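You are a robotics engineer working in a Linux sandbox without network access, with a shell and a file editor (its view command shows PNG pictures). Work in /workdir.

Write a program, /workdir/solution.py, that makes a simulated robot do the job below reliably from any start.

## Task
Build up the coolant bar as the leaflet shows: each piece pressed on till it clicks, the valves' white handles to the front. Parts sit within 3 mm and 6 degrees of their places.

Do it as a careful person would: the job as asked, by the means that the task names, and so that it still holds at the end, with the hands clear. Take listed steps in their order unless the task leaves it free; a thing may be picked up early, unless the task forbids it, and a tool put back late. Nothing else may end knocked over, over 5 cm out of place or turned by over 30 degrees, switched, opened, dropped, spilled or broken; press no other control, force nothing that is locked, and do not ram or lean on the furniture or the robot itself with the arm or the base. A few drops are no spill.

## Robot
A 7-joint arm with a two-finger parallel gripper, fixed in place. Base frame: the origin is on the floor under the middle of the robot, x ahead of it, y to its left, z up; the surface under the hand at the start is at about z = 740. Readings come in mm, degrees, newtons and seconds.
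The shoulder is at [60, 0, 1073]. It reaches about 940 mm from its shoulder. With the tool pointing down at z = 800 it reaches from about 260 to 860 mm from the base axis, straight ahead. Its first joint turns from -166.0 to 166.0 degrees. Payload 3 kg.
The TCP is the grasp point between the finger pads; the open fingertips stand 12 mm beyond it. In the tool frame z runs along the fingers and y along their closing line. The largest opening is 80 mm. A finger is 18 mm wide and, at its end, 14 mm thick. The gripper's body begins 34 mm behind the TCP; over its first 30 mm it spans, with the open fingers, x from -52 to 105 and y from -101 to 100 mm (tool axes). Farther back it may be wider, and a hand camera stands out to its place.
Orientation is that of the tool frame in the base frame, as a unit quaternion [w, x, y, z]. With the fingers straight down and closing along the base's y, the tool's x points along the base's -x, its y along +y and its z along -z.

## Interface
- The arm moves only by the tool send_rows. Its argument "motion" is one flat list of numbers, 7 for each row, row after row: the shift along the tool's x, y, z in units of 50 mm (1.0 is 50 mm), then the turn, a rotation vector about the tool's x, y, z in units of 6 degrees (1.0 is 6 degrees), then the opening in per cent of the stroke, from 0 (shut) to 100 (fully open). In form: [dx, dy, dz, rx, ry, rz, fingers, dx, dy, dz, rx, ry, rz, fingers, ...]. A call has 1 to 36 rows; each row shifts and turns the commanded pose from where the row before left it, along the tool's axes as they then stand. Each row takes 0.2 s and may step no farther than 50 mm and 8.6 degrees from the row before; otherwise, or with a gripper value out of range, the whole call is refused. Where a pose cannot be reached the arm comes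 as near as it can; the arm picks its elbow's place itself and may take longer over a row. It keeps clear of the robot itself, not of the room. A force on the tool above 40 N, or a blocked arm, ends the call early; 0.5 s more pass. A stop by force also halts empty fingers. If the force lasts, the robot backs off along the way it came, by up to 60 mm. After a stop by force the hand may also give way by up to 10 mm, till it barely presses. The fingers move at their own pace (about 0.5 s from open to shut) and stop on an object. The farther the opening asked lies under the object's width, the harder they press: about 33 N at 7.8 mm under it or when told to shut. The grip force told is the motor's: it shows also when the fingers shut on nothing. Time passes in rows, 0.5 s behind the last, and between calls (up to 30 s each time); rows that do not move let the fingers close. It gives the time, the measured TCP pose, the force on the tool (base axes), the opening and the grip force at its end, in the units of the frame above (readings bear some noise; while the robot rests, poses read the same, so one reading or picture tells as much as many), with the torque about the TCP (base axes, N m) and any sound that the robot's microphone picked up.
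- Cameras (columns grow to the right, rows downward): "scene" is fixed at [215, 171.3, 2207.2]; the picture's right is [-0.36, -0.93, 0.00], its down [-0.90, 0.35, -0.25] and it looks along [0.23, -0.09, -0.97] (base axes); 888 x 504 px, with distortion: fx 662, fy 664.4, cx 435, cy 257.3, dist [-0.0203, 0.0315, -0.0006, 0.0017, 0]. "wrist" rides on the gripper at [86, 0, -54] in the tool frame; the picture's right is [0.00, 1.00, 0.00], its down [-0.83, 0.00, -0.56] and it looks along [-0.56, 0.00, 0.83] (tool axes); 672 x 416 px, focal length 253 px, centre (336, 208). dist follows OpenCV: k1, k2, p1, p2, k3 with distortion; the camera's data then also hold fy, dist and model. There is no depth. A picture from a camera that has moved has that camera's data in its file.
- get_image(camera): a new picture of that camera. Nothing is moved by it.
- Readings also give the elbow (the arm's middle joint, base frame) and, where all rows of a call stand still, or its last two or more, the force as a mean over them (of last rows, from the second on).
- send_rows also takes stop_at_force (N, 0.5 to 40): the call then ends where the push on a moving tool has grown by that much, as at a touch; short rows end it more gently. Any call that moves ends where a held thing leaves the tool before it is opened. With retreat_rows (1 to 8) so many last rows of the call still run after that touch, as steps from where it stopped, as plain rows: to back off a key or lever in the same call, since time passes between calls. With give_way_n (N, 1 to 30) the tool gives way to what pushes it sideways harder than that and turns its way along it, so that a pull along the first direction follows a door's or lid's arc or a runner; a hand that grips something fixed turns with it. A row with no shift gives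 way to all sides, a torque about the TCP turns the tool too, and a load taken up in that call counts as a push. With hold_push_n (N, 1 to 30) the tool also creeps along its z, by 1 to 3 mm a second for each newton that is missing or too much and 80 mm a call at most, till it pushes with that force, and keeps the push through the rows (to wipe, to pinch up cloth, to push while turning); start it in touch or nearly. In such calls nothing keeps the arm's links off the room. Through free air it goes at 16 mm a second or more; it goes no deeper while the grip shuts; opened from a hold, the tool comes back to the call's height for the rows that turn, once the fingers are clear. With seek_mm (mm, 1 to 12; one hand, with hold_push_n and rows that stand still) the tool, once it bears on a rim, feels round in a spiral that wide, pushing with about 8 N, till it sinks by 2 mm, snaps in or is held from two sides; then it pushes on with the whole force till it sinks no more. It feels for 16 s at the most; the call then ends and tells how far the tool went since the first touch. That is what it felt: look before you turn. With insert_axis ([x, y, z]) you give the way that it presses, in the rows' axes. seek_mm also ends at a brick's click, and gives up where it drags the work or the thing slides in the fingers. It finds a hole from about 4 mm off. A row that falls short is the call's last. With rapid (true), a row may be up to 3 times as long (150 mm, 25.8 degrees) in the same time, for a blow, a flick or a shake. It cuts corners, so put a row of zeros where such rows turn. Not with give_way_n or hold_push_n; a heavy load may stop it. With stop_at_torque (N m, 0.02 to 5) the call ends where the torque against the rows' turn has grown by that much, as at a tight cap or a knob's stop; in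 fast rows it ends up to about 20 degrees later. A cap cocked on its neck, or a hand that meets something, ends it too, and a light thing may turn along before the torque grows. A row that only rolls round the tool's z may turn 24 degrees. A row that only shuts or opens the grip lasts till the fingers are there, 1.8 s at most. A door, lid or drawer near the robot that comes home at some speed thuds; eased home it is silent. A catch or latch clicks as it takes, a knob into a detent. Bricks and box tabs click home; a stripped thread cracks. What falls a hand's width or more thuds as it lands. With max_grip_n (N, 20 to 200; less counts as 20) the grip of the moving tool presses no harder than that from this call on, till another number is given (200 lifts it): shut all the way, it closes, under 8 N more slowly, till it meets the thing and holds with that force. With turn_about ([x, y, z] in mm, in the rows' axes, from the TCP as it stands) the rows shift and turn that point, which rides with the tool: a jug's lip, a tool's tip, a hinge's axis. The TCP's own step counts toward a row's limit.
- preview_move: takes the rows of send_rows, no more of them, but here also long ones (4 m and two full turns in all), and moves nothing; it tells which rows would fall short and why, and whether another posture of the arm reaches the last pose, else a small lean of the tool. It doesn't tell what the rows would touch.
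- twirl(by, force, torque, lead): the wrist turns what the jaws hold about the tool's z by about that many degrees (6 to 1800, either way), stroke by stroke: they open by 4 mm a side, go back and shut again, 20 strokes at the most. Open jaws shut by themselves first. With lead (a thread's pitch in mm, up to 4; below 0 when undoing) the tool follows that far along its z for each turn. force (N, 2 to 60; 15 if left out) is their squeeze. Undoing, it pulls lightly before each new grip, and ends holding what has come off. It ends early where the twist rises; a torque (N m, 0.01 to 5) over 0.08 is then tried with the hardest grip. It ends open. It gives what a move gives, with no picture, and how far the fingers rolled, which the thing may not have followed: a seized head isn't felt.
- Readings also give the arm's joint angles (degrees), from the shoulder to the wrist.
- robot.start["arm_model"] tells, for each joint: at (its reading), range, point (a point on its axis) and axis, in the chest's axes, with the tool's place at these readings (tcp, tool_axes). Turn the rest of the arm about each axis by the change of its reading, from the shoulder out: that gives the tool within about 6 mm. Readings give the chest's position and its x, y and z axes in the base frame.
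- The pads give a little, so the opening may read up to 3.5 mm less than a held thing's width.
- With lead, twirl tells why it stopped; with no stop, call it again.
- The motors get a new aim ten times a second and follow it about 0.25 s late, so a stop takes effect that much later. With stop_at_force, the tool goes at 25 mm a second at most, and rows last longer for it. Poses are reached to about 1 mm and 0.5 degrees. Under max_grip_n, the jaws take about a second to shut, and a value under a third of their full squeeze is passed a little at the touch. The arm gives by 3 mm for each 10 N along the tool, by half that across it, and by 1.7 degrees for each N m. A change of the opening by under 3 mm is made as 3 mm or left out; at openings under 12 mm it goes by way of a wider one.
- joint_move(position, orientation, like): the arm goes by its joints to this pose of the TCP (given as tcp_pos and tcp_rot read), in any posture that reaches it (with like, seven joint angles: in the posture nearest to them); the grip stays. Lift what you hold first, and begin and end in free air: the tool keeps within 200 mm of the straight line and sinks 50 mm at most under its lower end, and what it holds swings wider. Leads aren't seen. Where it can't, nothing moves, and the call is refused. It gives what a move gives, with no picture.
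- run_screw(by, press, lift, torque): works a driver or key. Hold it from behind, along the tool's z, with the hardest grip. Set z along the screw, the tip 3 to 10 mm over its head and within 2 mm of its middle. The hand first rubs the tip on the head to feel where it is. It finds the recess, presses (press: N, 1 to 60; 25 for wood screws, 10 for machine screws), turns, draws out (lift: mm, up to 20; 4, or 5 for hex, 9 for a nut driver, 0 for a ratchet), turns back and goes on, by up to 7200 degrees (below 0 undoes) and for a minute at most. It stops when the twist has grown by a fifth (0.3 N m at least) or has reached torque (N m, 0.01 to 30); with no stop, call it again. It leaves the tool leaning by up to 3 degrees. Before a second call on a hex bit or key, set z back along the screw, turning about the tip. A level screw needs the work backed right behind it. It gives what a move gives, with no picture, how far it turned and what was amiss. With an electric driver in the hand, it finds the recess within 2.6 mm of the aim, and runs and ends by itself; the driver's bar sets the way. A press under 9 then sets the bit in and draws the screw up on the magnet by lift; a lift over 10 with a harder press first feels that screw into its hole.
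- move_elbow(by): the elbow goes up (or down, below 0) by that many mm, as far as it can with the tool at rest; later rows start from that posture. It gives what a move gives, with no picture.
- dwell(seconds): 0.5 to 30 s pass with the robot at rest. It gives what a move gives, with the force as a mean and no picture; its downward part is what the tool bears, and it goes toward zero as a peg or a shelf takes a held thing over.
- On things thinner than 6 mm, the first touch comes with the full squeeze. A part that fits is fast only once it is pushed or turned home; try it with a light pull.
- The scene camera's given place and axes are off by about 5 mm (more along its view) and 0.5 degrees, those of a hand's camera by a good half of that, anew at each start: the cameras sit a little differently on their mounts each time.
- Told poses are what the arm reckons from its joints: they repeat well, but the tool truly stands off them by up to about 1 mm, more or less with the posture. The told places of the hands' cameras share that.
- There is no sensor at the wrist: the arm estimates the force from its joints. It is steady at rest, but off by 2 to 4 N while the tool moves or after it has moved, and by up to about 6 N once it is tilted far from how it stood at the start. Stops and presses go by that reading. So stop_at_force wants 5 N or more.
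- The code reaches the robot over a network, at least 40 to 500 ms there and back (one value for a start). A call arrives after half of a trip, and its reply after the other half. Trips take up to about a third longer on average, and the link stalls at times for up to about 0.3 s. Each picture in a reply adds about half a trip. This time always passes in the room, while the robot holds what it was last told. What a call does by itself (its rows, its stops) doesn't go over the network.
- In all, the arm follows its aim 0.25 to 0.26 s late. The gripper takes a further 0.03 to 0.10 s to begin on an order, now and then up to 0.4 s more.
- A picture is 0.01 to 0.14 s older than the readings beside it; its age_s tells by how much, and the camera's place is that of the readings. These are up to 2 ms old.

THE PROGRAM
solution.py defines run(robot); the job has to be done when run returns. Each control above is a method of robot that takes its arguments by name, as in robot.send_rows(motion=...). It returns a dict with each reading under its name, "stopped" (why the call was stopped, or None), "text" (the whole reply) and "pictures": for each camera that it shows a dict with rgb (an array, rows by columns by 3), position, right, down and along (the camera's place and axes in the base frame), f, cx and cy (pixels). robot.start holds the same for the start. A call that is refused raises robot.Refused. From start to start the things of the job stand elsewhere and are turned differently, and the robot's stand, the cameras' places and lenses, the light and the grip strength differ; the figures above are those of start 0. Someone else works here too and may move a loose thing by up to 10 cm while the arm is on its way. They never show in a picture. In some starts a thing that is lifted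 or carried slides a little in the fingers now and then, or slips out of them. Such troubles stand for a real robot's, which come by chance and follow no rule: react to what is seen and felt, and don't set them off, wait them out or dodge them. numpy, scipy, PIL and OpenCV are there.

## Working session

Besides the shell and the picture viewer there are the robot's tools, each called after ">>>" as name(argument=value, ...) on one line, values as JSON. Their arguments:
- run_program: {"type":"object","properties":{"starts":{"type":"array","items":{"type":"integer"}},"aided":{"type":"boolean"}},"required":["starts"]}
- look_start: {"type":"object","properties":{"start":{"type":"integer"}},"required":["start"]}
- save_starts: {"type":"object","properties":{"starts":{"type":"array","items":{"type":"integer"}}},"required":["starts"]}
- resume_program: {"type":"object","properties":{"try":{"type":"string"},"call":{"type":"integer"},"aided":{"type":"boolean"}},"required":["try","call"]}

Start 0 reads:
time: 0.0
tcp_pos: [397.8, -237.8, 1087.1]
tcp_rot: [0.0, 0.002, 1.0, 0.0]
force: [0.0, 0.0, 0.0]
ft_torque: [0.0, 0.0, 0.0]
width: 79.9
grasp_force: 0.1
joint angles: [-11.4, -26.2, -21.7, 141.0, -10.4, 63.9, -26.2]
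elbow: [-15.0, -15.9, 1389.8]
chest position: [-0.1, -0.1, 1073.0]
chest axes: [[1.0, 0.0, 0.0], [0.0, 1.0, 0.0], [0.0, 0.0, 1.0]]
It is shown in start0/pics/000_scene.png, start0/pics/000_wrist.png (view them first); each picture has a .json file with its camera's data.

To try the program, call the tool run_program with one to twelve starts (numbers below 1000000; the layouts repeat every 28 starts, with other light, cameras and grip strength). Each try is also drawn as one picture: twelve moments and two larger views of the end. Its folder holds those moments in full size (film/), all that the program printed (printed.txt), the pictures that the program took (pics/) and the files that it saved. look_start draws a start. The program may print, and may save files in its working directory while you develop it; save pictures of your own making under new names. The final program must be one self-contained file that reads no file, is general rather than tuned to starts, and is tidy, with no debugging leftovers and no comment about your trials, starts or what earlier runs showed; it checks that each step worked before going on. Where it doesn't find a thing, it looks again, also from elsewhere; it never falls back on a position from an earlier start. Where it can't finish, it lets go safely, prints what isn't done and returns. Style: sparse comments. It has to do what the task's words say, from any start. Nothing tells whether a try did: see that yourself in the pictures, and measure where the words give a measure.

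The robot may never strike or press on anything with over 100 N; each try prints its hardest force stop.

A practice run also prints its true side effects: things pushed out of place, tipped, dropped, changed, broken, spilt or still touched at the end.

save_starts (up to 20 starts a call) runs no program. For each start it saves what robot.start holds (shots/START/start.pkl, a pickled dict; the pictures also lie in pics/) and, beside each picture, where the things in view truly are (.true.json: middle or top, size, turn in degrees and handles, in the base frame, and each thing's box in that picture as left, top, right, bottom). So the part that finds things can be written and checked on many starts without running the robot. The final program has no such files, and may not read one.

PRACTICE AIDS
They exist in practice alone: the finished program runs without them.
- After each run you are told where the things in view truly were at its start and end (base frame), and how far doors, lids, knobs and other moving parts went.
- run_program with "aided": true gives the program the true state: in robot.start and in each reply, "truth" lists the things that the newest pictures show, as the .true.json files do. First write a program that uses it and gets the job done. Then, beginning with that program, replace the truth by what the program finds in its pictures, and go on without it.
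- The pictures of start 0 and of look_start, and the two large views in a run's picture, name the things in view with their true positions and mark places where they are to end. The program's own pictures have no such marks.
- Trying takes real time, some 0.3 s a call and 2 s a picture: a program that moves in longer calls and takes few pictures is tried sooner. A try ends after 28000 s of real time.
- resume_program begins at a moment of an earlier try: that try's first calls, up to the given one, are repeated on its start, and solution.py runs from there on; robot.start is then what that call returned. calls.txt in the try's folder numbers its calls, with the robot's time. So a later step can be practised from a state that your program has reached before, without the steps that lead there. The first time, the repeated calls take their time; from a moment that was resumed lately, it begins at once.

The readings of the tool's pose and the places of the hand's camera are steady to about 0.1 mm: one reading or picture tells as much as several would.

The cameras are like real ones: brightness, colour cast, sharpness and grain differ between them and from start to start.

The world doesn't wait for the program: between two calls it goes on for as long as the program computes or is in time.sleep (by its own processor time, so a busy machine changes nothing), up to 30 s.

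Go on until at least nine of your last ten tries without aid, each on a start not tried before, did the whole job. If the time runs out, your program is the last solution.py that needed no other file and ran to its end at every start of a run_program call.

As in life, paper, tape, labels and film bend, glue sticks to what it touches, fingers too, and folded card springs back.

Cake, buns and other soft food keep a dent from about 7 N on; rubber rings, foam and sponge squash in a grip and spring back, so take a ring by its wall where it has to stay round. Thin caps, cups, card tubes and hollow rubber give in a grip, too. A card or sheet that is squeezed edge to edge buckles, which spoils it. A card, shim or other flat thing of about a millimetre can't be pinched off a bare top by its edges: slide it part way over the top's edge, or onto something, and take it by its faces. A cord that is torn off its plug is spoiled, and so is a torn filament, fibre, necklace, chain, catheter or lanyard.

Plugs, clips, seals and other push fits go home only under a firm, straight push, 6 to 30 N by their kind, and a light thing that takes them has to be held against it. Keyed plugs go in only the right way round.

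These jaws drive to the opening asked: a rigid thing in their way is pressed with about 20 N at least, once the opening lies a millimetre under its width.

```bash
cd /workdir; ls -laR . | head -50; cat start0/pics/*.json; nproc; python3 -c "import cv2, scipy, numpy; print(cv2.__version__, scipy.__version__, numpy.__version__)"
```

```text
.:
total 16
drwxr-xr-x  4 agent agent 4096 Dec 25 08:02 .
drwxr-xr-x 22 root  root  4096 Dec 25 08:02 ..
drwxr-xr-x  2 agent agent 4096 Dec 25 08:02 pics
drwxr-xr-x  3 agent agent 4096 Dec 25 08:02 start0

./pics:
total 8
drwxr-xr-x 2 agent agent 4096 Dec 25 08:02 .
drwxr-xr-x 4 agent agent 4096 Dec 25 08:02 ..

./start0:
total 12
drwxr-xr-x 3 agent agent 4096 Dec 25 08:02 .
drwxr-xr-x 4 agent agent 4096 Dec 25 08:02 ..
drwxr-xr-x 2 agent agent 4096 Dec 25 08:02 pics

./start0/pics:
total 876
drwxr-xr-x 2 agent agent   4096 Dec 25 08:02 .
drwxr-xr-x 3 agent agent   4096 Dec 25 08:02 ..
-rw-r--r-- 1 agent agent    274 Jan  1  1970 000_scene.json
-rw-r--r-- 1 agent agent 496274 Jan  1  1970 000_scene.png
-rw-r--r-- 1 agent agent    195 Jan  1  1970 000_wrist.json
-rw-r--r-- 1 agent agent 378359 Jan  1  1970 000_wrist.png
{"position": [215.0, 171.3, 2207.2], "right": [-0.3646, -0.9311, 0.0], "down": [-0.9014, 0.353, -0.2509], "along": [0.2336, -0.0915, -0.968], "f": 662.0, "cx": 435.0, "cy": 257.3, "fy": 664.4, "dist": [-0.0203, 0.0315, -0.0006, 0.0017, 0], "model": "radial", "age_s": 0.101}{"position": [311.3, -237.1, 1141.6], "right": [0.0023, 1.0, 0.0001], "down": [0.8267, -0.0019, 0.5627], "along": [0.5627, -0.0011, -0.8267], "f": 253.1, "cx": 336.0, "cy": 208.0, "age_s": 0.112}2
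4.12.0 1.16.1 2.3.5
```

View /workdir/start0/pics/000_scene.png

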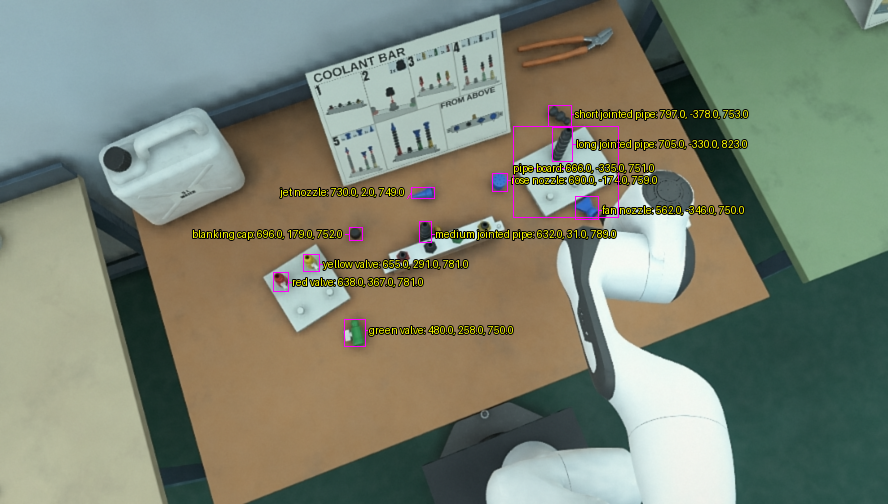

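View /workdir/start0/pics/000_wrist.png

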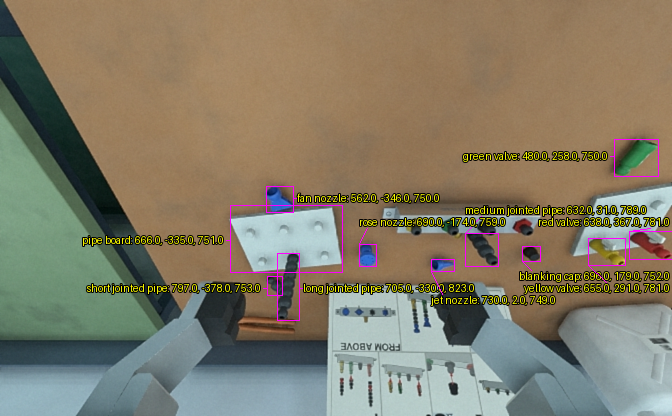

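>>> save_starts(starts=[0,1,2,3,4,5,6,7,8,9,10,11,12,13])

```text
shots/0: start.pkl, pics/000_scene.true.json, pics/000_wrist.true.json
shots/1: start.pkl, pics/000_scene.true.json, pics/000_wrist.true.json
shots/2: start.pkl, pics/000_scene.true.json, pics/000_wrist.true.json
shots/3: start.pkl, pics/000_scene.true.json, pics/000_wrist.true.json
shots/4: start.pkl, pics/000_scene.true.json, pics/000_wrist.true.json
shots/5: start.pkl, pics/000_scene.true.json, pics/000_wrist.true.json
shots/6: start.pkl, pics/000_scene.true.json, pics/000_wrist.true.json
shots/7: start.pkl, pics/000_scene.true.json, pics/000_wrist.true.json
shots/8: start.pkl, pics/000_scene.true.json, pics/000_wrist.true.json
shots/9: start.pkl, pics/000_scene.true.json, pics/000_wrist.true.json
shots/10: start.pkl, pics/000_scene.true.json, pics/000_wrist.true.json
shots/11: start.pkl, pics/000_scene.true.json, pics/000_wrist.true.json
shots/12: start.pkl, pics/000_scene.true.json, pics/000_wrist.true.json
shots/13: start.pkl, pics/000_scene.true.json, pics/000_wrist.true.json
```

```bash
cd /workdir; ls shots/0 shots/0/pics; cat shots/0/pics/000_scene.true.json; echo; python3 -c "
import pickle
d=pickle.load(open('shots/0/start.pkl','rb'))
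for k,v in d.items():
    if k!='pictures': print(k,v)
for k,v in d['pictures'].items(): print(k,{a:(b if a!='rgb' else b.shape) for a,b in v.items()})
"
```

```text
shots/0:
pics
start.pkl

shots/0/pics:
000_scene.json
000_scene.png
000_scene.true.json
000_wrist.json
000_wrist.png
000_wrist.true.json
{"time_s": 0.0, "things": [{"name": "blanking cap", "centre": [696.0, 179.0, 752.0], "size": [26.0, 26.0, 24.0], "yaw": -42.0, "tilt": 0, "foot_top_z": [740.0, 764.0], "box": [349, 227, 362, 240]}, {"name": "red valve", "centre": [638.0, 367.0, 781.0], "size": [26.0, 42.0, 57.0], "yaw": -77.0, "tilt": 0, "foot_top_z": [752.0, 809.0], "box": [273, 272, 288, 291]}, {"name": "green valve", "centre": [480.0, 258.0, 750.0], "size": [26.0, 42.0, 57.0], "yaw": 73.0, "tilt": 93, "foot_top_z": [730.0, 769.0], "box": [344, 319, 365, 346]}, {"name": "yellow valve", "centre": [655.0, 291.0, 781.0], "size": [26.0, 42.0, 57.0], "yaw": -65.0, "tilt": 0, "foot_top_z": [752.0, 809.0], "box": [303, 254, 319, 271]}, {"name": "long jointed pipe", "centre": [705.0, -330.0, 823.0], "size": [26.0, 26.0, 141.0], "yaw": -82.0, "tilt": 0, "foot_top_z": [752.0, 893.0], "box": [552, 127, 572, 161]}, {"name": "short jointed pipe", "centre": [797.0, -378.0, 753.0], "size": [26.0, 26.0, 55.0], "yaw": -61.0, "tilt": 91, "foot_top_z": [734.0, 771.0], "box": [548, 105, 571, 126]}, {"name": "medium jointed pipe", "centre": [632.0, 31.0, 789.0], "size": [26.0, 26.0, 98.0], "yaw": 129.0, "tilt": 0, "foot_top_z": [740.0, 838.0], "box": [419, 221, 431, 242]}, {"name": "jet nozzle", "centre": [730.0, 2.0, 749.0], "size": [26.0, 26.0, 50.0], "yaw": 16.0, "tilt": 105, "foot_top_z": [726.0, 773.0], "box": [411, 187, 434, 198]}, {"name": "fan nozzle", "centre": [562.0, -346.0, 750.0], "size": [42.0, 26.0, 46.0], "yaw":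 105.0, "tilt": 104, "foot_top_z": [732.0, 768.0], "box": [575, 196, 598, 219]}, {"name": "rose nozzle", "centre": [690.0, -174.0, 759.0], "size": [34.0, 34.0, 38.0], "yaw": 39.0, "tilt": 0, "foot_top_z": [740.0, 778.0], "box": [492, 173, 507, 191]}, {"name": "pipe board", "centre": [666.0, -335.0, 751.0], "size": [200.0, 150.0, 23.0], "yaw": -82.0, "tilt": 0, "foot_top_z": [740.0, 763.0], "box": [513, 126, 618, 217]}]}
stopped None
text time: 0.0
tcp_pos: [397.8, -237.8, 1087.1]
tcp_rot: [0.0, 0.002, 1.0, 0.0]
force: [0.0, 0.0, 0.0]
ft_torque: [0.0, 0.0, 0.0]
width: 79.9
grasp_force: 0.1
joint angles: [-11.4, -26.2, -21.7, 141.0, -10.4, 63.9, -26.2]
elbow: [-15.0, -15.9, 1389.8]
chest position: [-0.1, -0.1, 1073.0]
chest axes: [[1.0, 0.0, 0.0], [0.0, 1.0, 0.0], [0.0, 0.0, 1.0]]
time 0.0
tcp_pos [397.8, -237.8, 1087.1]
tcp_rot [0.0, 0.002, 1.0, 0.0]
force [0.0, 0.0, 0.0]
ft_torque [0.0, 0.0, 0.0]
width 79.9
grasp_force 0.1
joint angles [-11.4, -26.2, -21.7, 141.0, -10.4, 63.9, -26.2]
elbow [-15.0, -15.9, 1389.8]
chest position [-0.1, -0.1, 1073.0]
chest axes [[1.0, 0.0, 0.0], [0.0, 1.0, 0.0], [0.0, 0.0, 1.0]]
arm_model {'at': [-11.42, -26.16, -21.66, 141.03, -10.43, 63.91, -26.24], 'range': [[-164.0, 164.0], [-99.0, 99.0], [-164.0, 164.0], [6.0, 174.0], [-164.0, 164.0], [-33.0, 179.0], [-209.0, 119.0]], 'point': [[60.0, 0.0, 0.0], [60.0, 0.0, 0.0], [-76.6, 27.6, 283.6], [-15.2, -15.9, 317.4], [319.0, -198.5, 221.3], [319.0, -198.5, 221.3], [397.8, -237.6, 114.2]], 'axis': [[0.0, 0.0, 1.0], [0.198, 0.9802, 0.0], [-0.4322, 0.0873, 0.8975], [0.5088, 0.8454, 0.1628], [0.8043, -0.3993, -0.4401], [0.4448, 0.8956, 0.0002], [-0.0003, 0.0003, -1.0]], 'slides': [False, False, False, False, False, False, False], 'tcp': [397.8, -237.6, 14.2], 'tool_axes': [[-1.0, 0.003, 0.0003], [0.003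, 1.0, 0.0003], [-0.0003, 0.0003, -1.0]]}
scene {'position': array([ 215. ,  171.3, 2207.2]), 'right': array([-0.3646, -0.9311,  0.    ]), 'down': array([-0.9014,  0.353 , -0.2509]), 'along': array([ 0.2336, -0.0915, -0.968 ]), 'f': 662.0, 'cx': 435.0, 'cy': 257.3, 'fy': 664.4, 'dist': array([-0.0203,  0.0315, -0.0006,  0.0017,  0.    ]), 'model': 'radial', 'age_s': 0.101, 'rgb': (504, 888, 3)}
wrist {'position': array([ 311.3, -237.1, 1141.6]), 'right': array([2.3e-03, 1.0e+00, 1.0e-04]), 'down': array([ 0.8267, -0.0019,  0.5627]), 'along': array([ 0.5627, -0.0011, -0.8267]), 'f': 253.1, 'cx': 336.0, 'cy': 208.0, 'age_s': 0.112, 'rgb': (416, 672, 3)}
```

>>> save_starts(starts=[14,15,16,17])

```text
shots/14: start.pkl, pics/000_scene.true.json, pics/000_wrist.true.json
shots/15: start.pkl, pics/000_scene.true.json, pics/000_wrist.true.json
shots/16: start.pkl, pics/000_scene.true.json, pics/000_wrist.true.json
shots/17: start.pkl, pics/000_scene.true.json, pics/000_wrist.true.json
```

```bash
cd /workdir; mkdir -p v; python3 -c "
import cv2, numpy as np
ims=[cv2.imread(f'shots/{i}/pics/000_scene.png') for i in range(18)]
print([i.shape for i in ims])
for j in range(3):
    s=[cv2.resize(i,(888,504)) for i in ims[j*6:j*6+6]]
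    cv2.imwrite(f'v/sc{j}.png',np.vstack([np.hstack(s[k*2:k*2+2]) for k in range(3)]))
im=ims[0]
cv2.imwrite('v/z.png',cv2.resize(im[0:270,290:640],None,fx=4,fy=4,interpolation=cv2.INTER_CUBIC))
"
```

```text
[(504, 888, 3), (504, 888, 3), (504, 888, 3), (504, 888, 3), (504, 888, 3), (504, 888, 3), (504, 888, 3), (504, 888, 3), (504, 888, 3), (504, 888, 3), (504, 888, 3), (504, 888, 3), (504, 888, 3), (504, 888, 3), (504, 888, 3), (504, 888, 3), (504, 888, 3), (504, 888, 3)]
```

View /workdir/v/z.png

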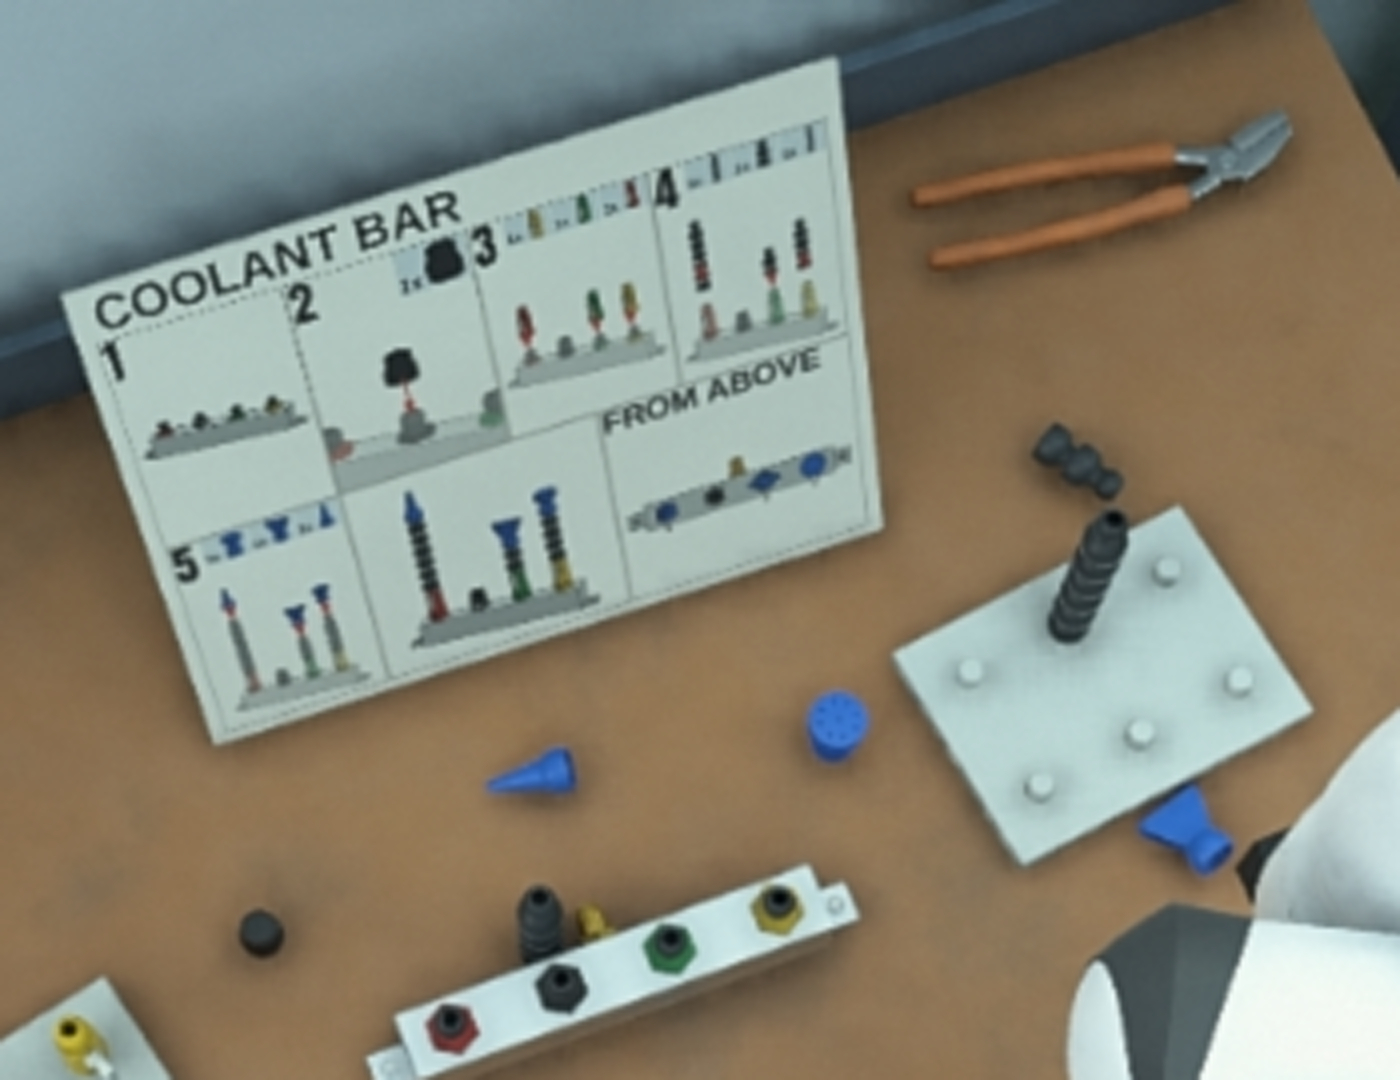

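View /workdir/v/sc0.png

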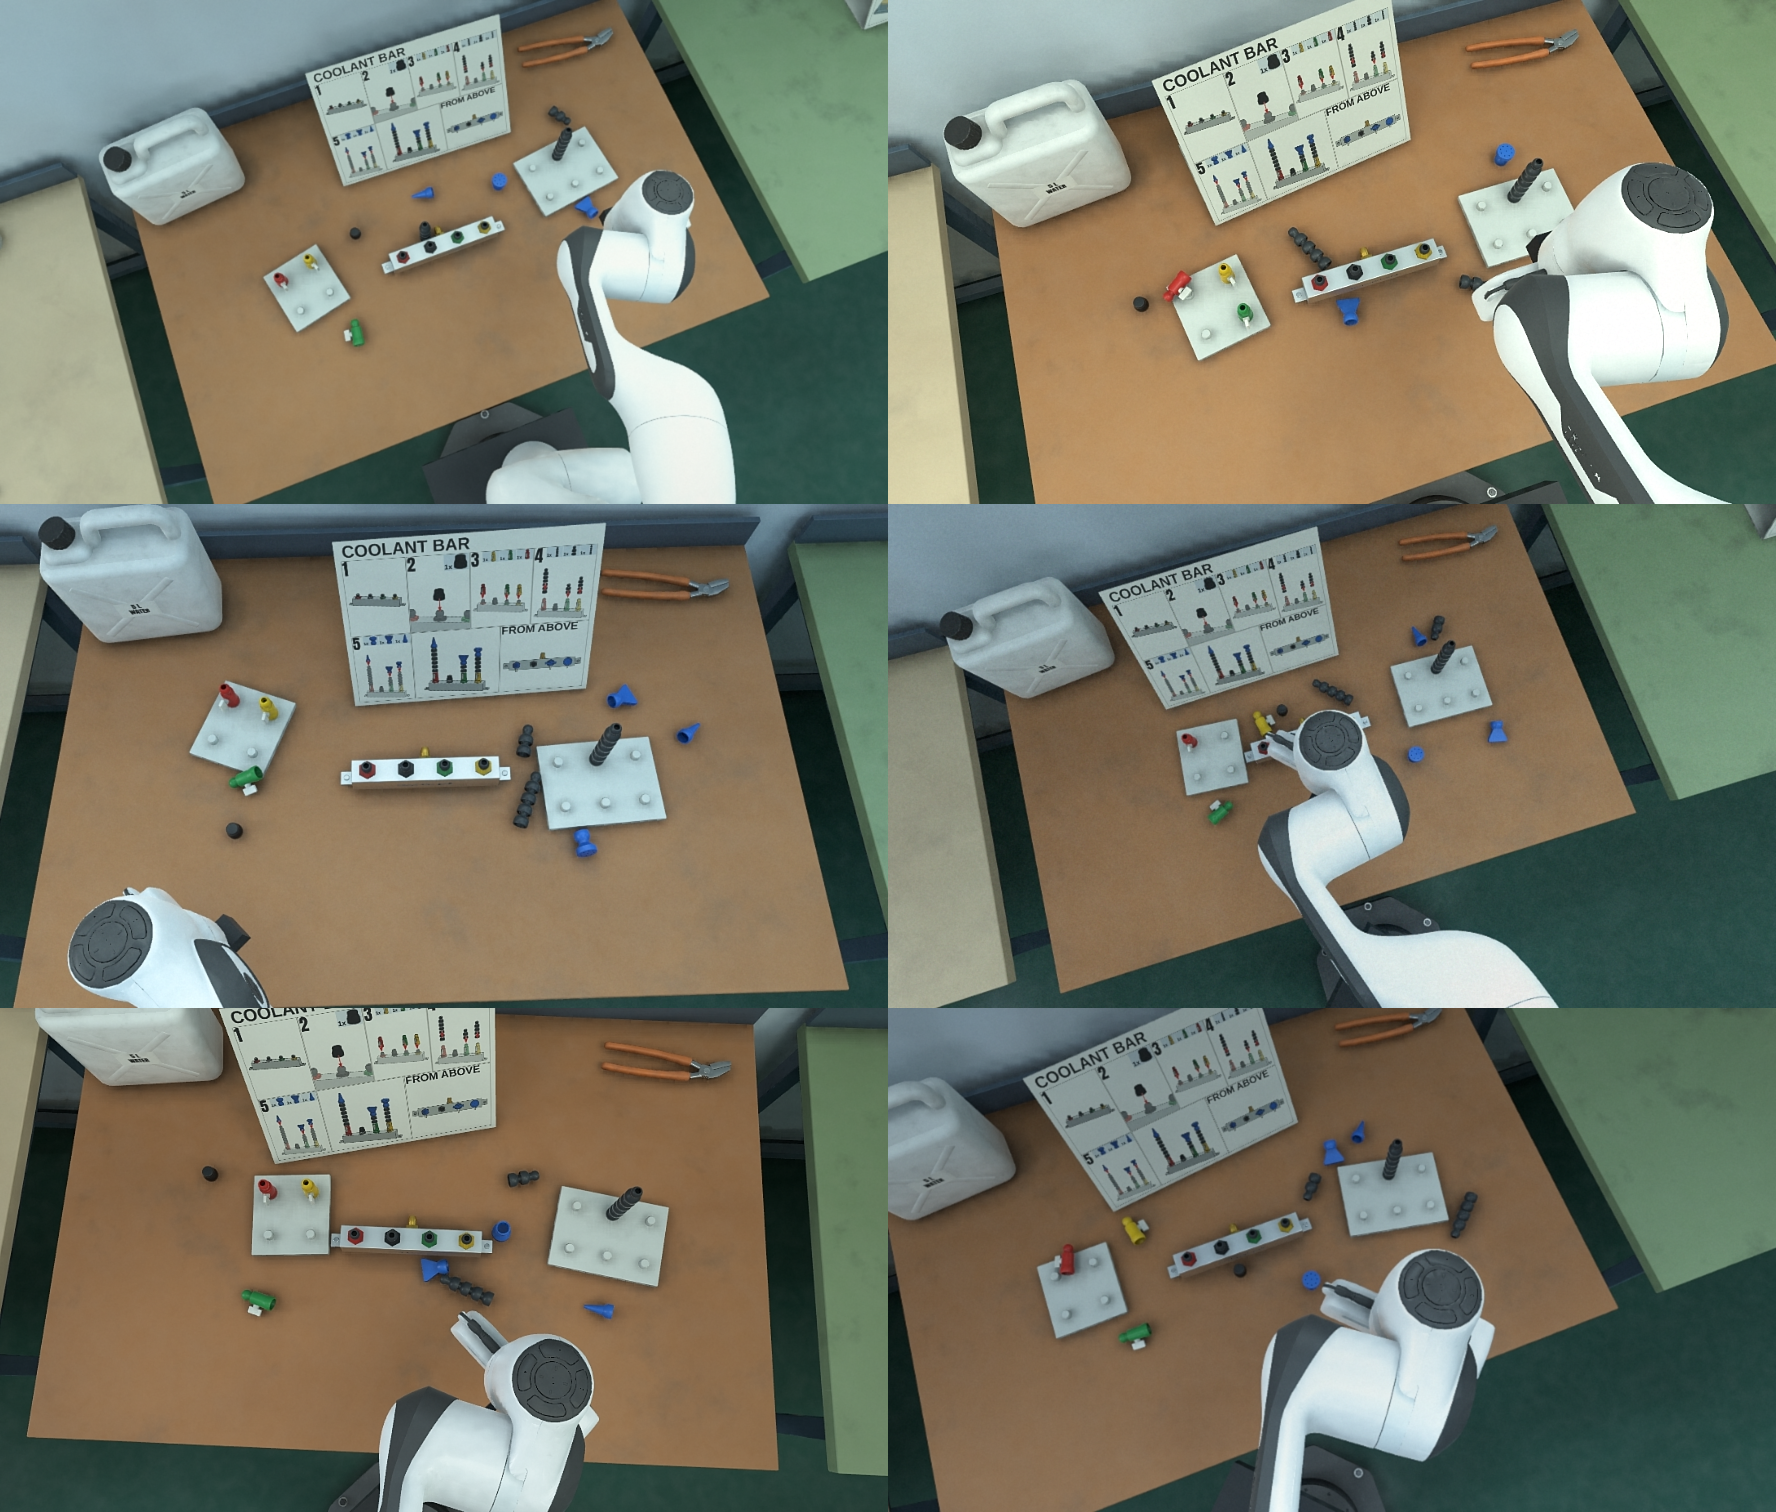

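View /workdir/v/sc1.png

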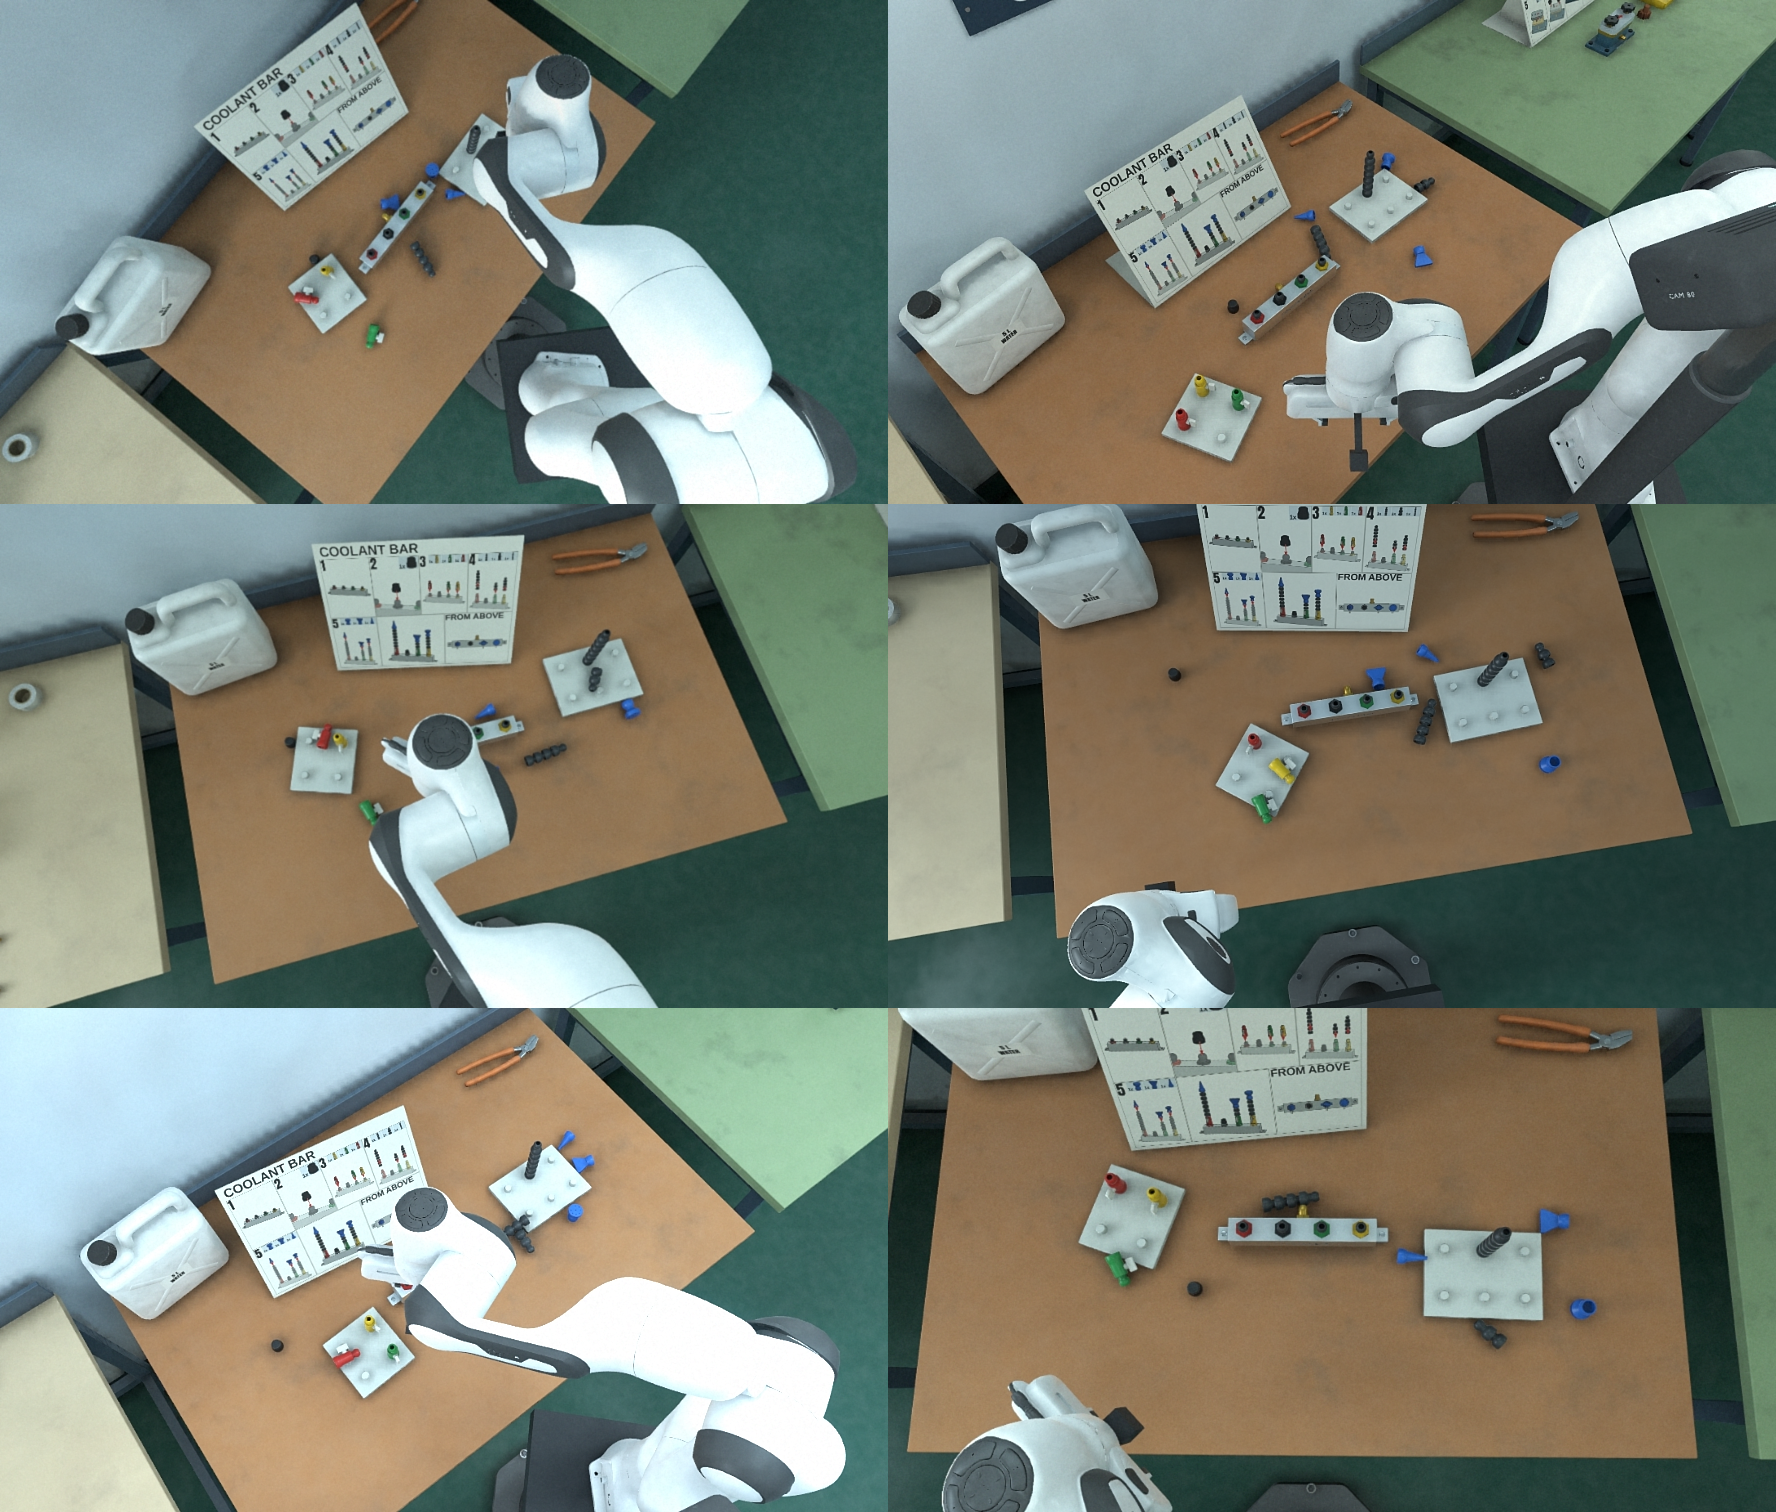

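View /workdir/v/sc2.png

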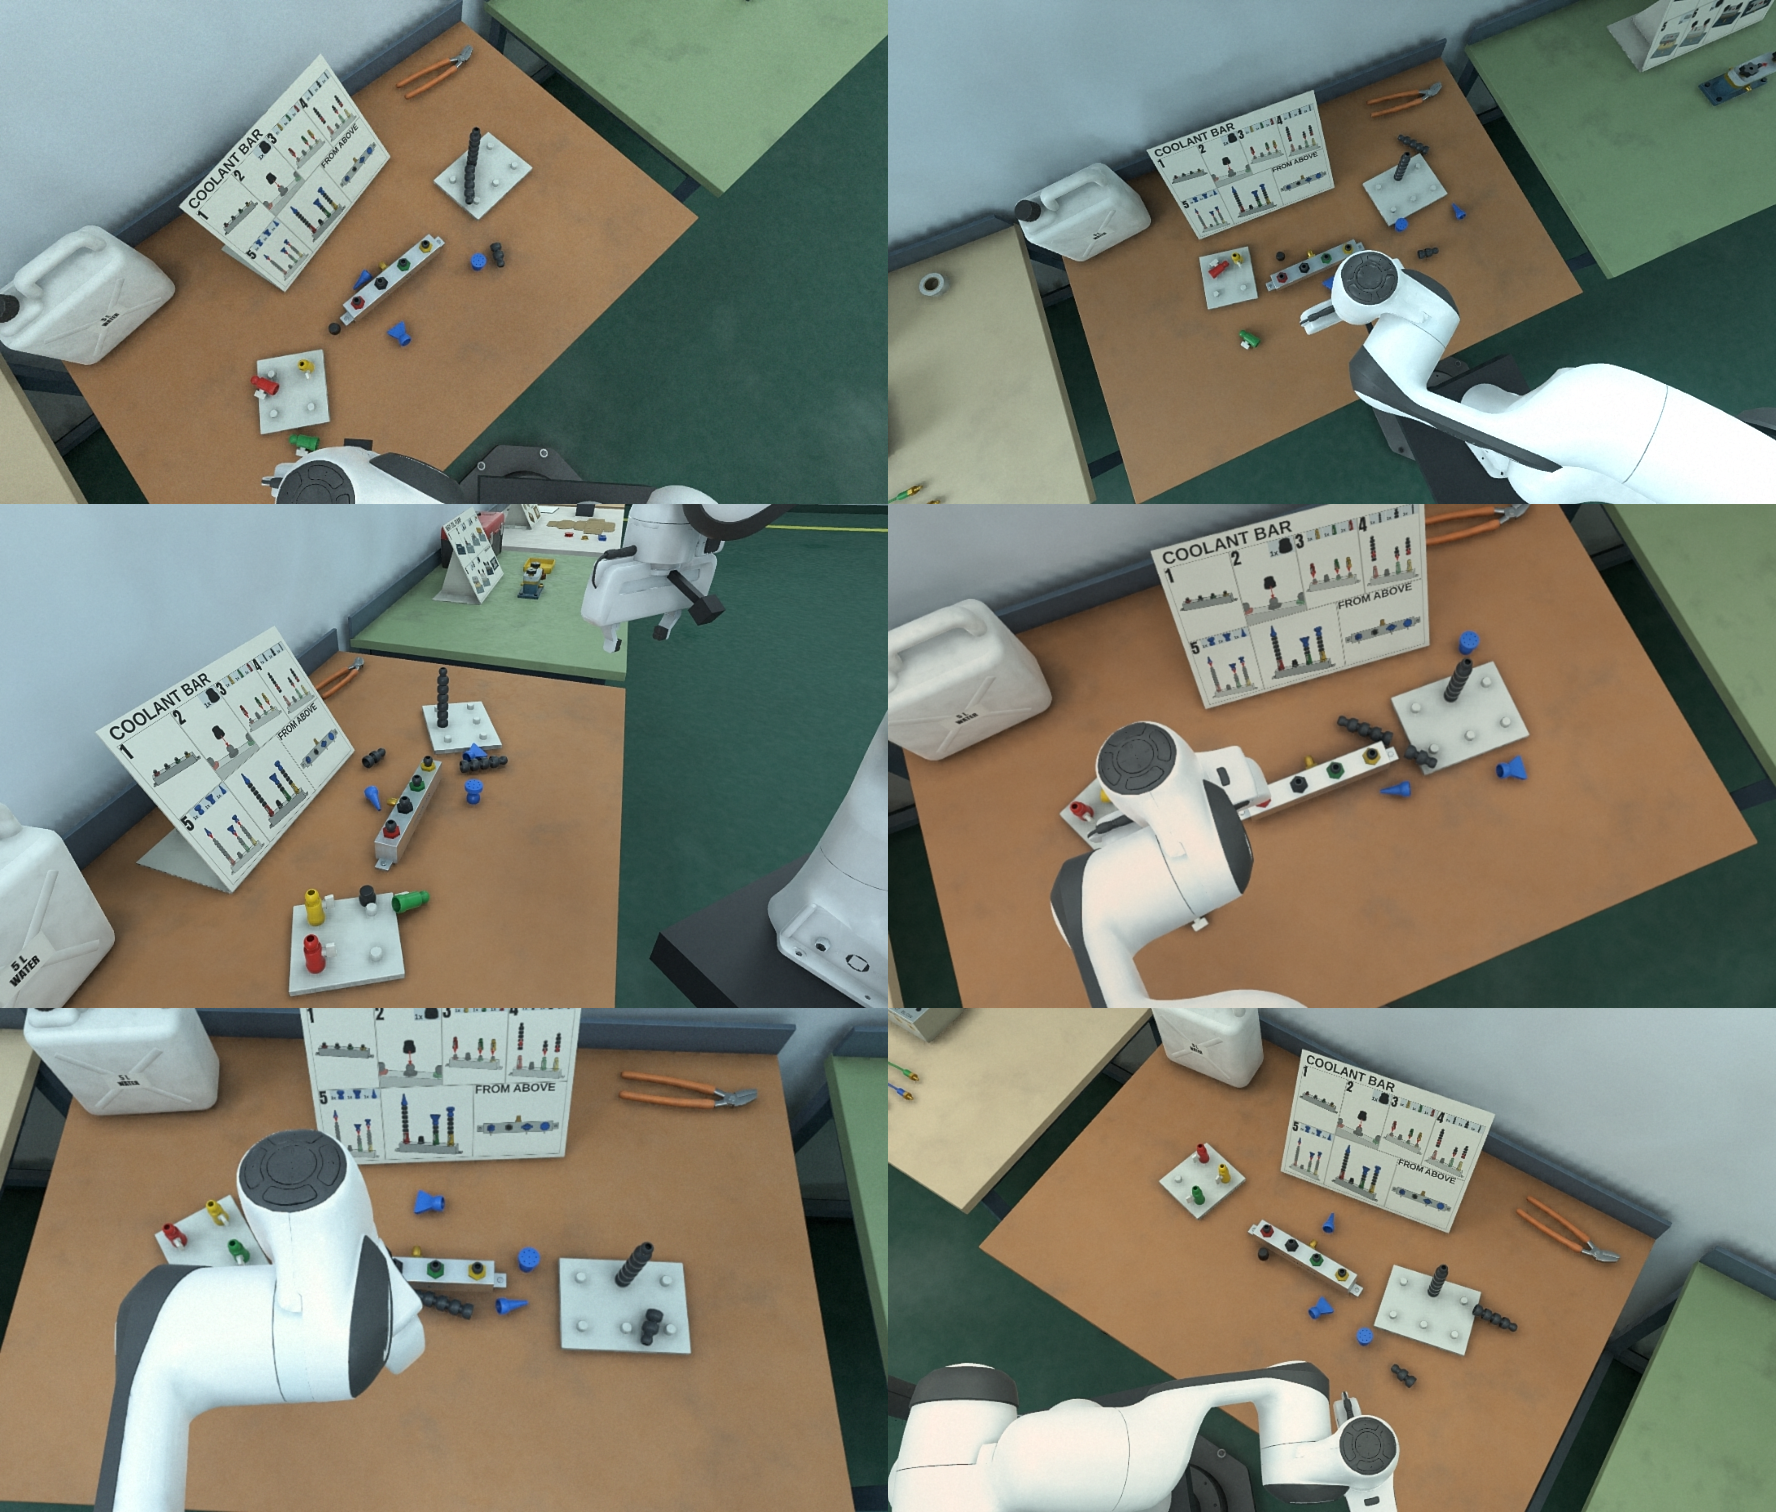

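```bash
cd /workdir; python3 -c "
import json,pickle
names={}
for i in range(18):
    T={}
    for c in ('scene','wrist'):
        for t in json.load(open(f'shots/{i}/pics/000_{c}.true.json'))['things']: T[t['name']]=t
    d=pickle.load(open(f'shots/{i}/start.pkl','rb'))
    print(i,d['tcp_pos'],d['tcp_rot'],d['pictures']['scene']['position'],d['pictures']['scene']['f'],d['pictures']['wrist']['f'])
    for n,t in T.items(): names.setdefault(n,[]).append((i,t))
for n,l in names.items():
    print(n,l[0][1]['size'])
    print('  ', '; '.join(f\"{i}:{[int(x) for x in t['centre']]} y{int(t['yaw'])} t{t['tilt']}\" for i,t in l))
"
```

```text
0 [397.8, -237.8, 1087.1] [0.0, 0.002, 1.0, 0.0] [ 215.   171.3 2207.2] 662.0 253.1
1 [411.4, -82.7, 1085.8] [0.0, 0.0, 1.0, 0.0] [ 304.2  239.7 1802.5] 604.4 253.1
2 [15.9, 439.5, 1011.6] [0.0, 0.0, 1.0, 0.0] [ 155.8  218.  1831.2] 662.0 253.1
3 [362.9, 426.2, 1016.8] [0.0, 0.0, 1.0, 0.0] [ 255.1  381.6 1805.4] 476.0 253.1
4 [428.4, 217.1, 1025.6] [0.0, 0.0, 1.0, 0.0] [ 350.2  285.9 1837.7] 615.2 253.1
5 [426.7, 59.7, 1094.7] [0.0, 0.0, 1.0, 0.0] [ 290.1  104.8 1830.8] 572.6 253.1
6 [115.6, -520.0, 1023.4] [0.0, 0.0, 1.0, 0.0] [ 311.4 -256.8 1810.2] 415.8 253.1
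7 [-19.5, 485.1, 1016.1] [-0.001, 0.0, 1.0, -0.001] [-444.6  543.8 1958. ] 662.0 253.1
8 [367.1, 422.4, 1015.8] [0.0, 0.001, 1.0, -0.001] [ 243.2  352.7 1810.4] 477.4 253.1
9 [388.4, 290.3, 1007.4] [0.0, 0.0, 1.0, 0.0] [ 419.8   71.2 1844.1] 534.5 253.1
10 [271.9, 465.3, 1106.7] [0.0, -0.001, 1.0, 0.0] [-115.1  396.6 2155.3] 662.0 253.1
11 [150.6, 440.8, 1061.7] [0.0, 0.0, 1.0, -0.001] [ 376.4  323.1 1822. ] 640.5 253.1
12 [169.7, 409.8, 1051.7] [0.0, 0.0, 1.0, 0.0] [ 228.5  320.5 1782.9] 479.2 253.1
13 [421.5, 241.4, 1088.0] [0.001, 0.001, 1.0, 0.001] [ 351.7  335.4 1861. ] 410.0 253.1
14 [386.6, 138.9, 1092.1] [0.0, 0.0, 1.0, 0.0] [-110.9  725.6 1373.6] 519.7 253.1
15 [539.5, 37.0, 1018.2] [0.0, 0.0, 1.0, 0.0] [ 326.5  -43.5 1842.4] 662.0 253.1
16 [343.7, 342.9, 1103.6] [0.0, 0.0, 1.0, 0.0] [ 269.1  125.1 1758.1] 662.0 253.1
17 [481.2, -63.1, 1008.1] [0.0, 0.0, 1.0, 0.0] [ 404.2 -158.4 2115.4] 662.0 253.1
blanking cap [26.0, 26.0, 24.0]
   0:[696, 179, 752] y-42 t0; 1:[663, 463, 752] y97 t0; 2:[129, 658, 752] y90 t0; 3:[487, 610, 752] y151 t0; 4:[303, 841, 752] y125 t0; 5:[484, 364, 752] y-123 t0; 6:[607, -397, 752] y163 t0; 7:[367, 725, 752] y81 t0; 8:[325, 803, 752] y-67 t0; 9:[880, 311, 752] y122 t0; 10:[215, 786, 752] y-96 t0; 11:[329, 588, 752] y149 t0; 12:[441, 540, 752] y63 t0; 13:[661, 329, 752] y-112 t0; 14:[401, 570, 764] y-16 t0; 15:[642, 29, 752] y71 t0; 16:[228, 530, 752] y104 t0; 17:[404, 452, 752] y-149 t0
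red valve [26.0, 42.0, 57.0]
   0:[638, 367, 781] y-77 t0; 1:[664, 389, 765] y57 t93; 2:[276, 837, 781] y-66 t0; 3:[318, 747, 781] y-50 t0; 4:[357, 728, 781] y-41 t0; 5:[359, 680, 761] y111 t93; 6:[629, -306, 765] y103 t94; 7:[88, 791, 781] y-22 t0; 8:[374, 743, 764] y35 t94; 9:[694, 162, 781] y-127 t0; 10:[215, 632, 765] y-117 t94; 11:[349, 806, 781] y-64 t0; 12:[307, 671, 761] y151 t93; 13:[701, 499, 765] y-130 t94; 14:[328, 663, 781] y-17 t0; 15:[681, 226, 781] y-64 t0; 16:[242, 721, 781] y-11 t0; 17:[305, 720, 781] y-58 t0
green valve [26.0, 42.0, 57.0]
   0:[480, 258, 750] y73 t93; 1:[577, 288, 781] y-93 t0; 2:[199, 705, 755] y-163 t112; 3:[224, 623, 750] y61 t93; 4:[214, 596, 750] y-161 t93; 5:[285, 484, 750] y-146 t93; 6:[474, -183, 750] y149 t93; 7:[127, 689, 781] y-34 t0; 8:[283, 551, 750] y-38 t93; 9:[563, 154, 761] y-86 t94; 10:[227, 526, 781] y-54 t0; 11:[267, 697, 757] y-116 t109; 12:[202, 574, 750] y163 t93; 13:[483, 499, 750] y114 t93; 14:[375, 514, 754] y-31 t109; 15:[462, 116, 750] y-179 t93; 16:[301, 628, 781] y-23 t0; 17:[278, 614, 781] y-70 t0
yellow valve [26.0, 42.0, 57.0]
   0:[655, 291, 781] y-65 t0; 1:[656, 297, 781] y-69 t0; 2:[308, 766, 781] y-54 t0; 3:[444, 632, 750] y156 t93; 4:[416, 677, 781] y-29 t0; 5:[476, 590, 750] y159 t93; 6:[566, -355, 781] y-137 t0; 7:[160, 762, 781] y-10 t0; 8:[376, 691, 781] y-52 t0; 9:[635, 103, 765] y163 t94; 10:[283, 583, 781] y-30 t0; 11:[384, 737, 781] y-52 t0; 12:[347, 581, 781] y-65 t0; 13:[689, 440, 781] y-89 t0; 14:[403, 641, 781] y-5 t0; 15:[701, 163, 765] y-169 t94; 16:[318, 706, 781] y1 t0; 17:[347, 654, 781] y-46 t0
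long jointed pipe [26.0, 26.0, 141.0]
   0:[705, -330, 823] y-82 t0; 1:[655, -260, 823] y-90 t0; 2:[643, 294, 823] y-41 t0; 3:[740, 343, 823] y-47 t0; 4:[798, 282, 823] y-54 t0; 5:[789, 179, 823] y-56 t0; 6:[170, -634, 823] y-133 t0; 7:[702, 412, 823] y-47 t0; 8:[848, 292, 823] y-44 t0; 9:[759, -341, 823] y-87 t0; 10:[718, 279, 823] y-45 t0; 11:[725, 288, 823] y-47 t0; 12:[871, 252, 823] y-42 t0; 13:[739, -79, 823] y-85 t0; 14:[800, 229, 823] y-19 t0; 15:[653, -426, 823] y-91 t0; 16:[731, 190, 823] y-45 t0; 17:[749, 280, 823] y-32 t0
short jointed pipe [26.0, 26.0, 55.0]
   0:[797, -378, 753] y-61 t91; 1:[516, -125, 753] y-118 t90; 2:[587, 407, 753] y30 t90; 3:[832, 385, 753] y105 t90; 4:[726, 442, 753] y-31 t90; 5:[698, 310, 753] y-175 t90; 6:[50, -552, 753] y149 t90; 7:[734, 263, 753] y-55 t90; 8:[805, 257, 765] y-167 t90; 9:[797, -485, 753] y14 t90; 10:[539, 272, 753] y-51 t90; 11:[629, 186, 753] y96 t90; 12:[630, 185, 753] y-164 t90; 13:[500, -55, 753] y-99 t90; 14:[751, 417, 753] y-63 t90; 15:[566, -328, 765] y-138 t90; 16:[698, 107, 765] y-155 t90; 17:[636, 118, 753] y126 t90
medium jointed pipe [26.0, 26.0, 98.0]
   0:[632, 31, 789] y129 t0; 1:[674, 144, 753] y26 t90; 2:[509, 334, 753] y-67 t90; 3:[580, 529, 753] y90 t90; 4:[507, 363, 753] y113 t90; 5:[770, 9, 753] y179 t90; 6:[329, -361, 753] y114 t90; 7:[542, 529, 753] y108 t90; 8:[593, 274, 753] y-39 t90; 9:[692, -203, 753] y-119 t90; 10:[561, 312, 757] y-150 t101; 11:[552, 582, 753] y-35 t90; 12:[803, 256, 765] y90 t90; 13:[818, -169, 753] y36 t90; 14:[625, 226, 753] y-12 t90; 15:[652, -261, 753] y136 t90; 16:[491, 357, 753] y119 t90; 17:[861, 191, 757] y12 t101
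jet nozzle [26.0, 26.0, 50.0]
   0:[730, 2, 749] y16 t105; 1:[552, -396, 749] y-50 t105; 2:[802, 206, 749] y26 t105; 3:[798, 418, 749] y124 t105; 4:[656, 177, 749] y67 t105; 5:[858, 272, 749] y38 t105; 6:[224, -522, 749] y132 t104; 7:[632, 570, 749] y26 t105; 8:[612, 444, 749] y122 t105; 9:[838, -240, 749] y-62 t105; 10:[827, 201, 749] y-154 t105; 11:[630, 366, 754] y44 t86; 12:[553, 494, 749] y91 t104; 13:[578, -191, 749] y-100 t105; 14:[622, 469, 749] y114 t105; 15:[534, -267, 749] y11 t105; 16:[574, 280, 749] y-96 t105; 17:[569, 498, 749] y116 t105
fan nozzle [42.0, 26.0, 46.0]
   0:[562, -346, 750] y105 t104; 1:[539, 109, 750] y79 t104; 2:[769, 335, 750] y70 t104; 3:[673, 157, 750] y-58 t104; 4:[491, 428, 750] y-124 t104; 5:[787, 305, 750] y-52 t104; 6:[397, -518, 750] y-88 t104; 7:[503, 297, 750] y-76 t104; 8:[491, 369, 750] y-153 t104; 9:[803, -119, 750] y88 t104; 10:[772, 151, 750] y-155 t104; 11:[851, 237, 750] y-138 t104; 12:[436, 395, 750] y130 t104; 13:[525, 228, 750] y97 t104; 14:[665, 227, 752] y19 t93; 15:[493, -467, 750] y-9 t104; 16:[596, 502, 750] y-143 t104; 17:[499, 297, 750] y115 t104
rose nozzle [34.0, 34.0, 38.0]
   0:[690, -174, 759] y39 t0; 1:[740, -273, 759] y144 t0; 2:[513, 217, 755] y135 t82; 3:[533, 297, 759] y-2 t0; 4:[626, 396, 759] y-13 t180; 5:[520, 227, 759] y-151 t0; 6:[279, -586, 759] y-124 t0; 7:[812, 354, 755] y64 t82; 8:[787, 153, 756] y-50 t82; 9:[561, -439, 759] y-80 t180; 10:[626, 166, 759] y99 t0; 11:[771, 103, 759] y16 t180; 12:[607, 232, 759] y155 t0; 13:[601, -17, 759] y-4 t0; 14:[545, 299, 759] y8 t0; 15:[730, -495, 759] y144 t0; 16:[639, 314, 759] y-89 t0; 17:[576, 211, 759] y8 t0
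pipe board [200.0, 150.0, 23.0]
   0:[666, -335, 751] y-82 t0; 1:[615, -260, 751] y-90 t0; 4:[765, 259, 751] y-54 t0; 6:[141, -606, 751] y-133 t0
valve board [140.0, 150.0, 23.0]
   3:[319, 697, 751] y-50 t0; 7:[111, 747, 751] y-22 t0; 8:[330, 712, 751] y-64 t0; 9:[645, 151, 751] y-127 t0; 10:[232, 586, 751] y-42 t0; 12:[307, 612, 751] y-77 t0; 15:[668, 178, 751] y-64 t0
leaflet [420.0, 193.0, 265.0]
   3:[582, 774, 873] y-43 t0; 10:[525, 710, 873] y-53 t0
```

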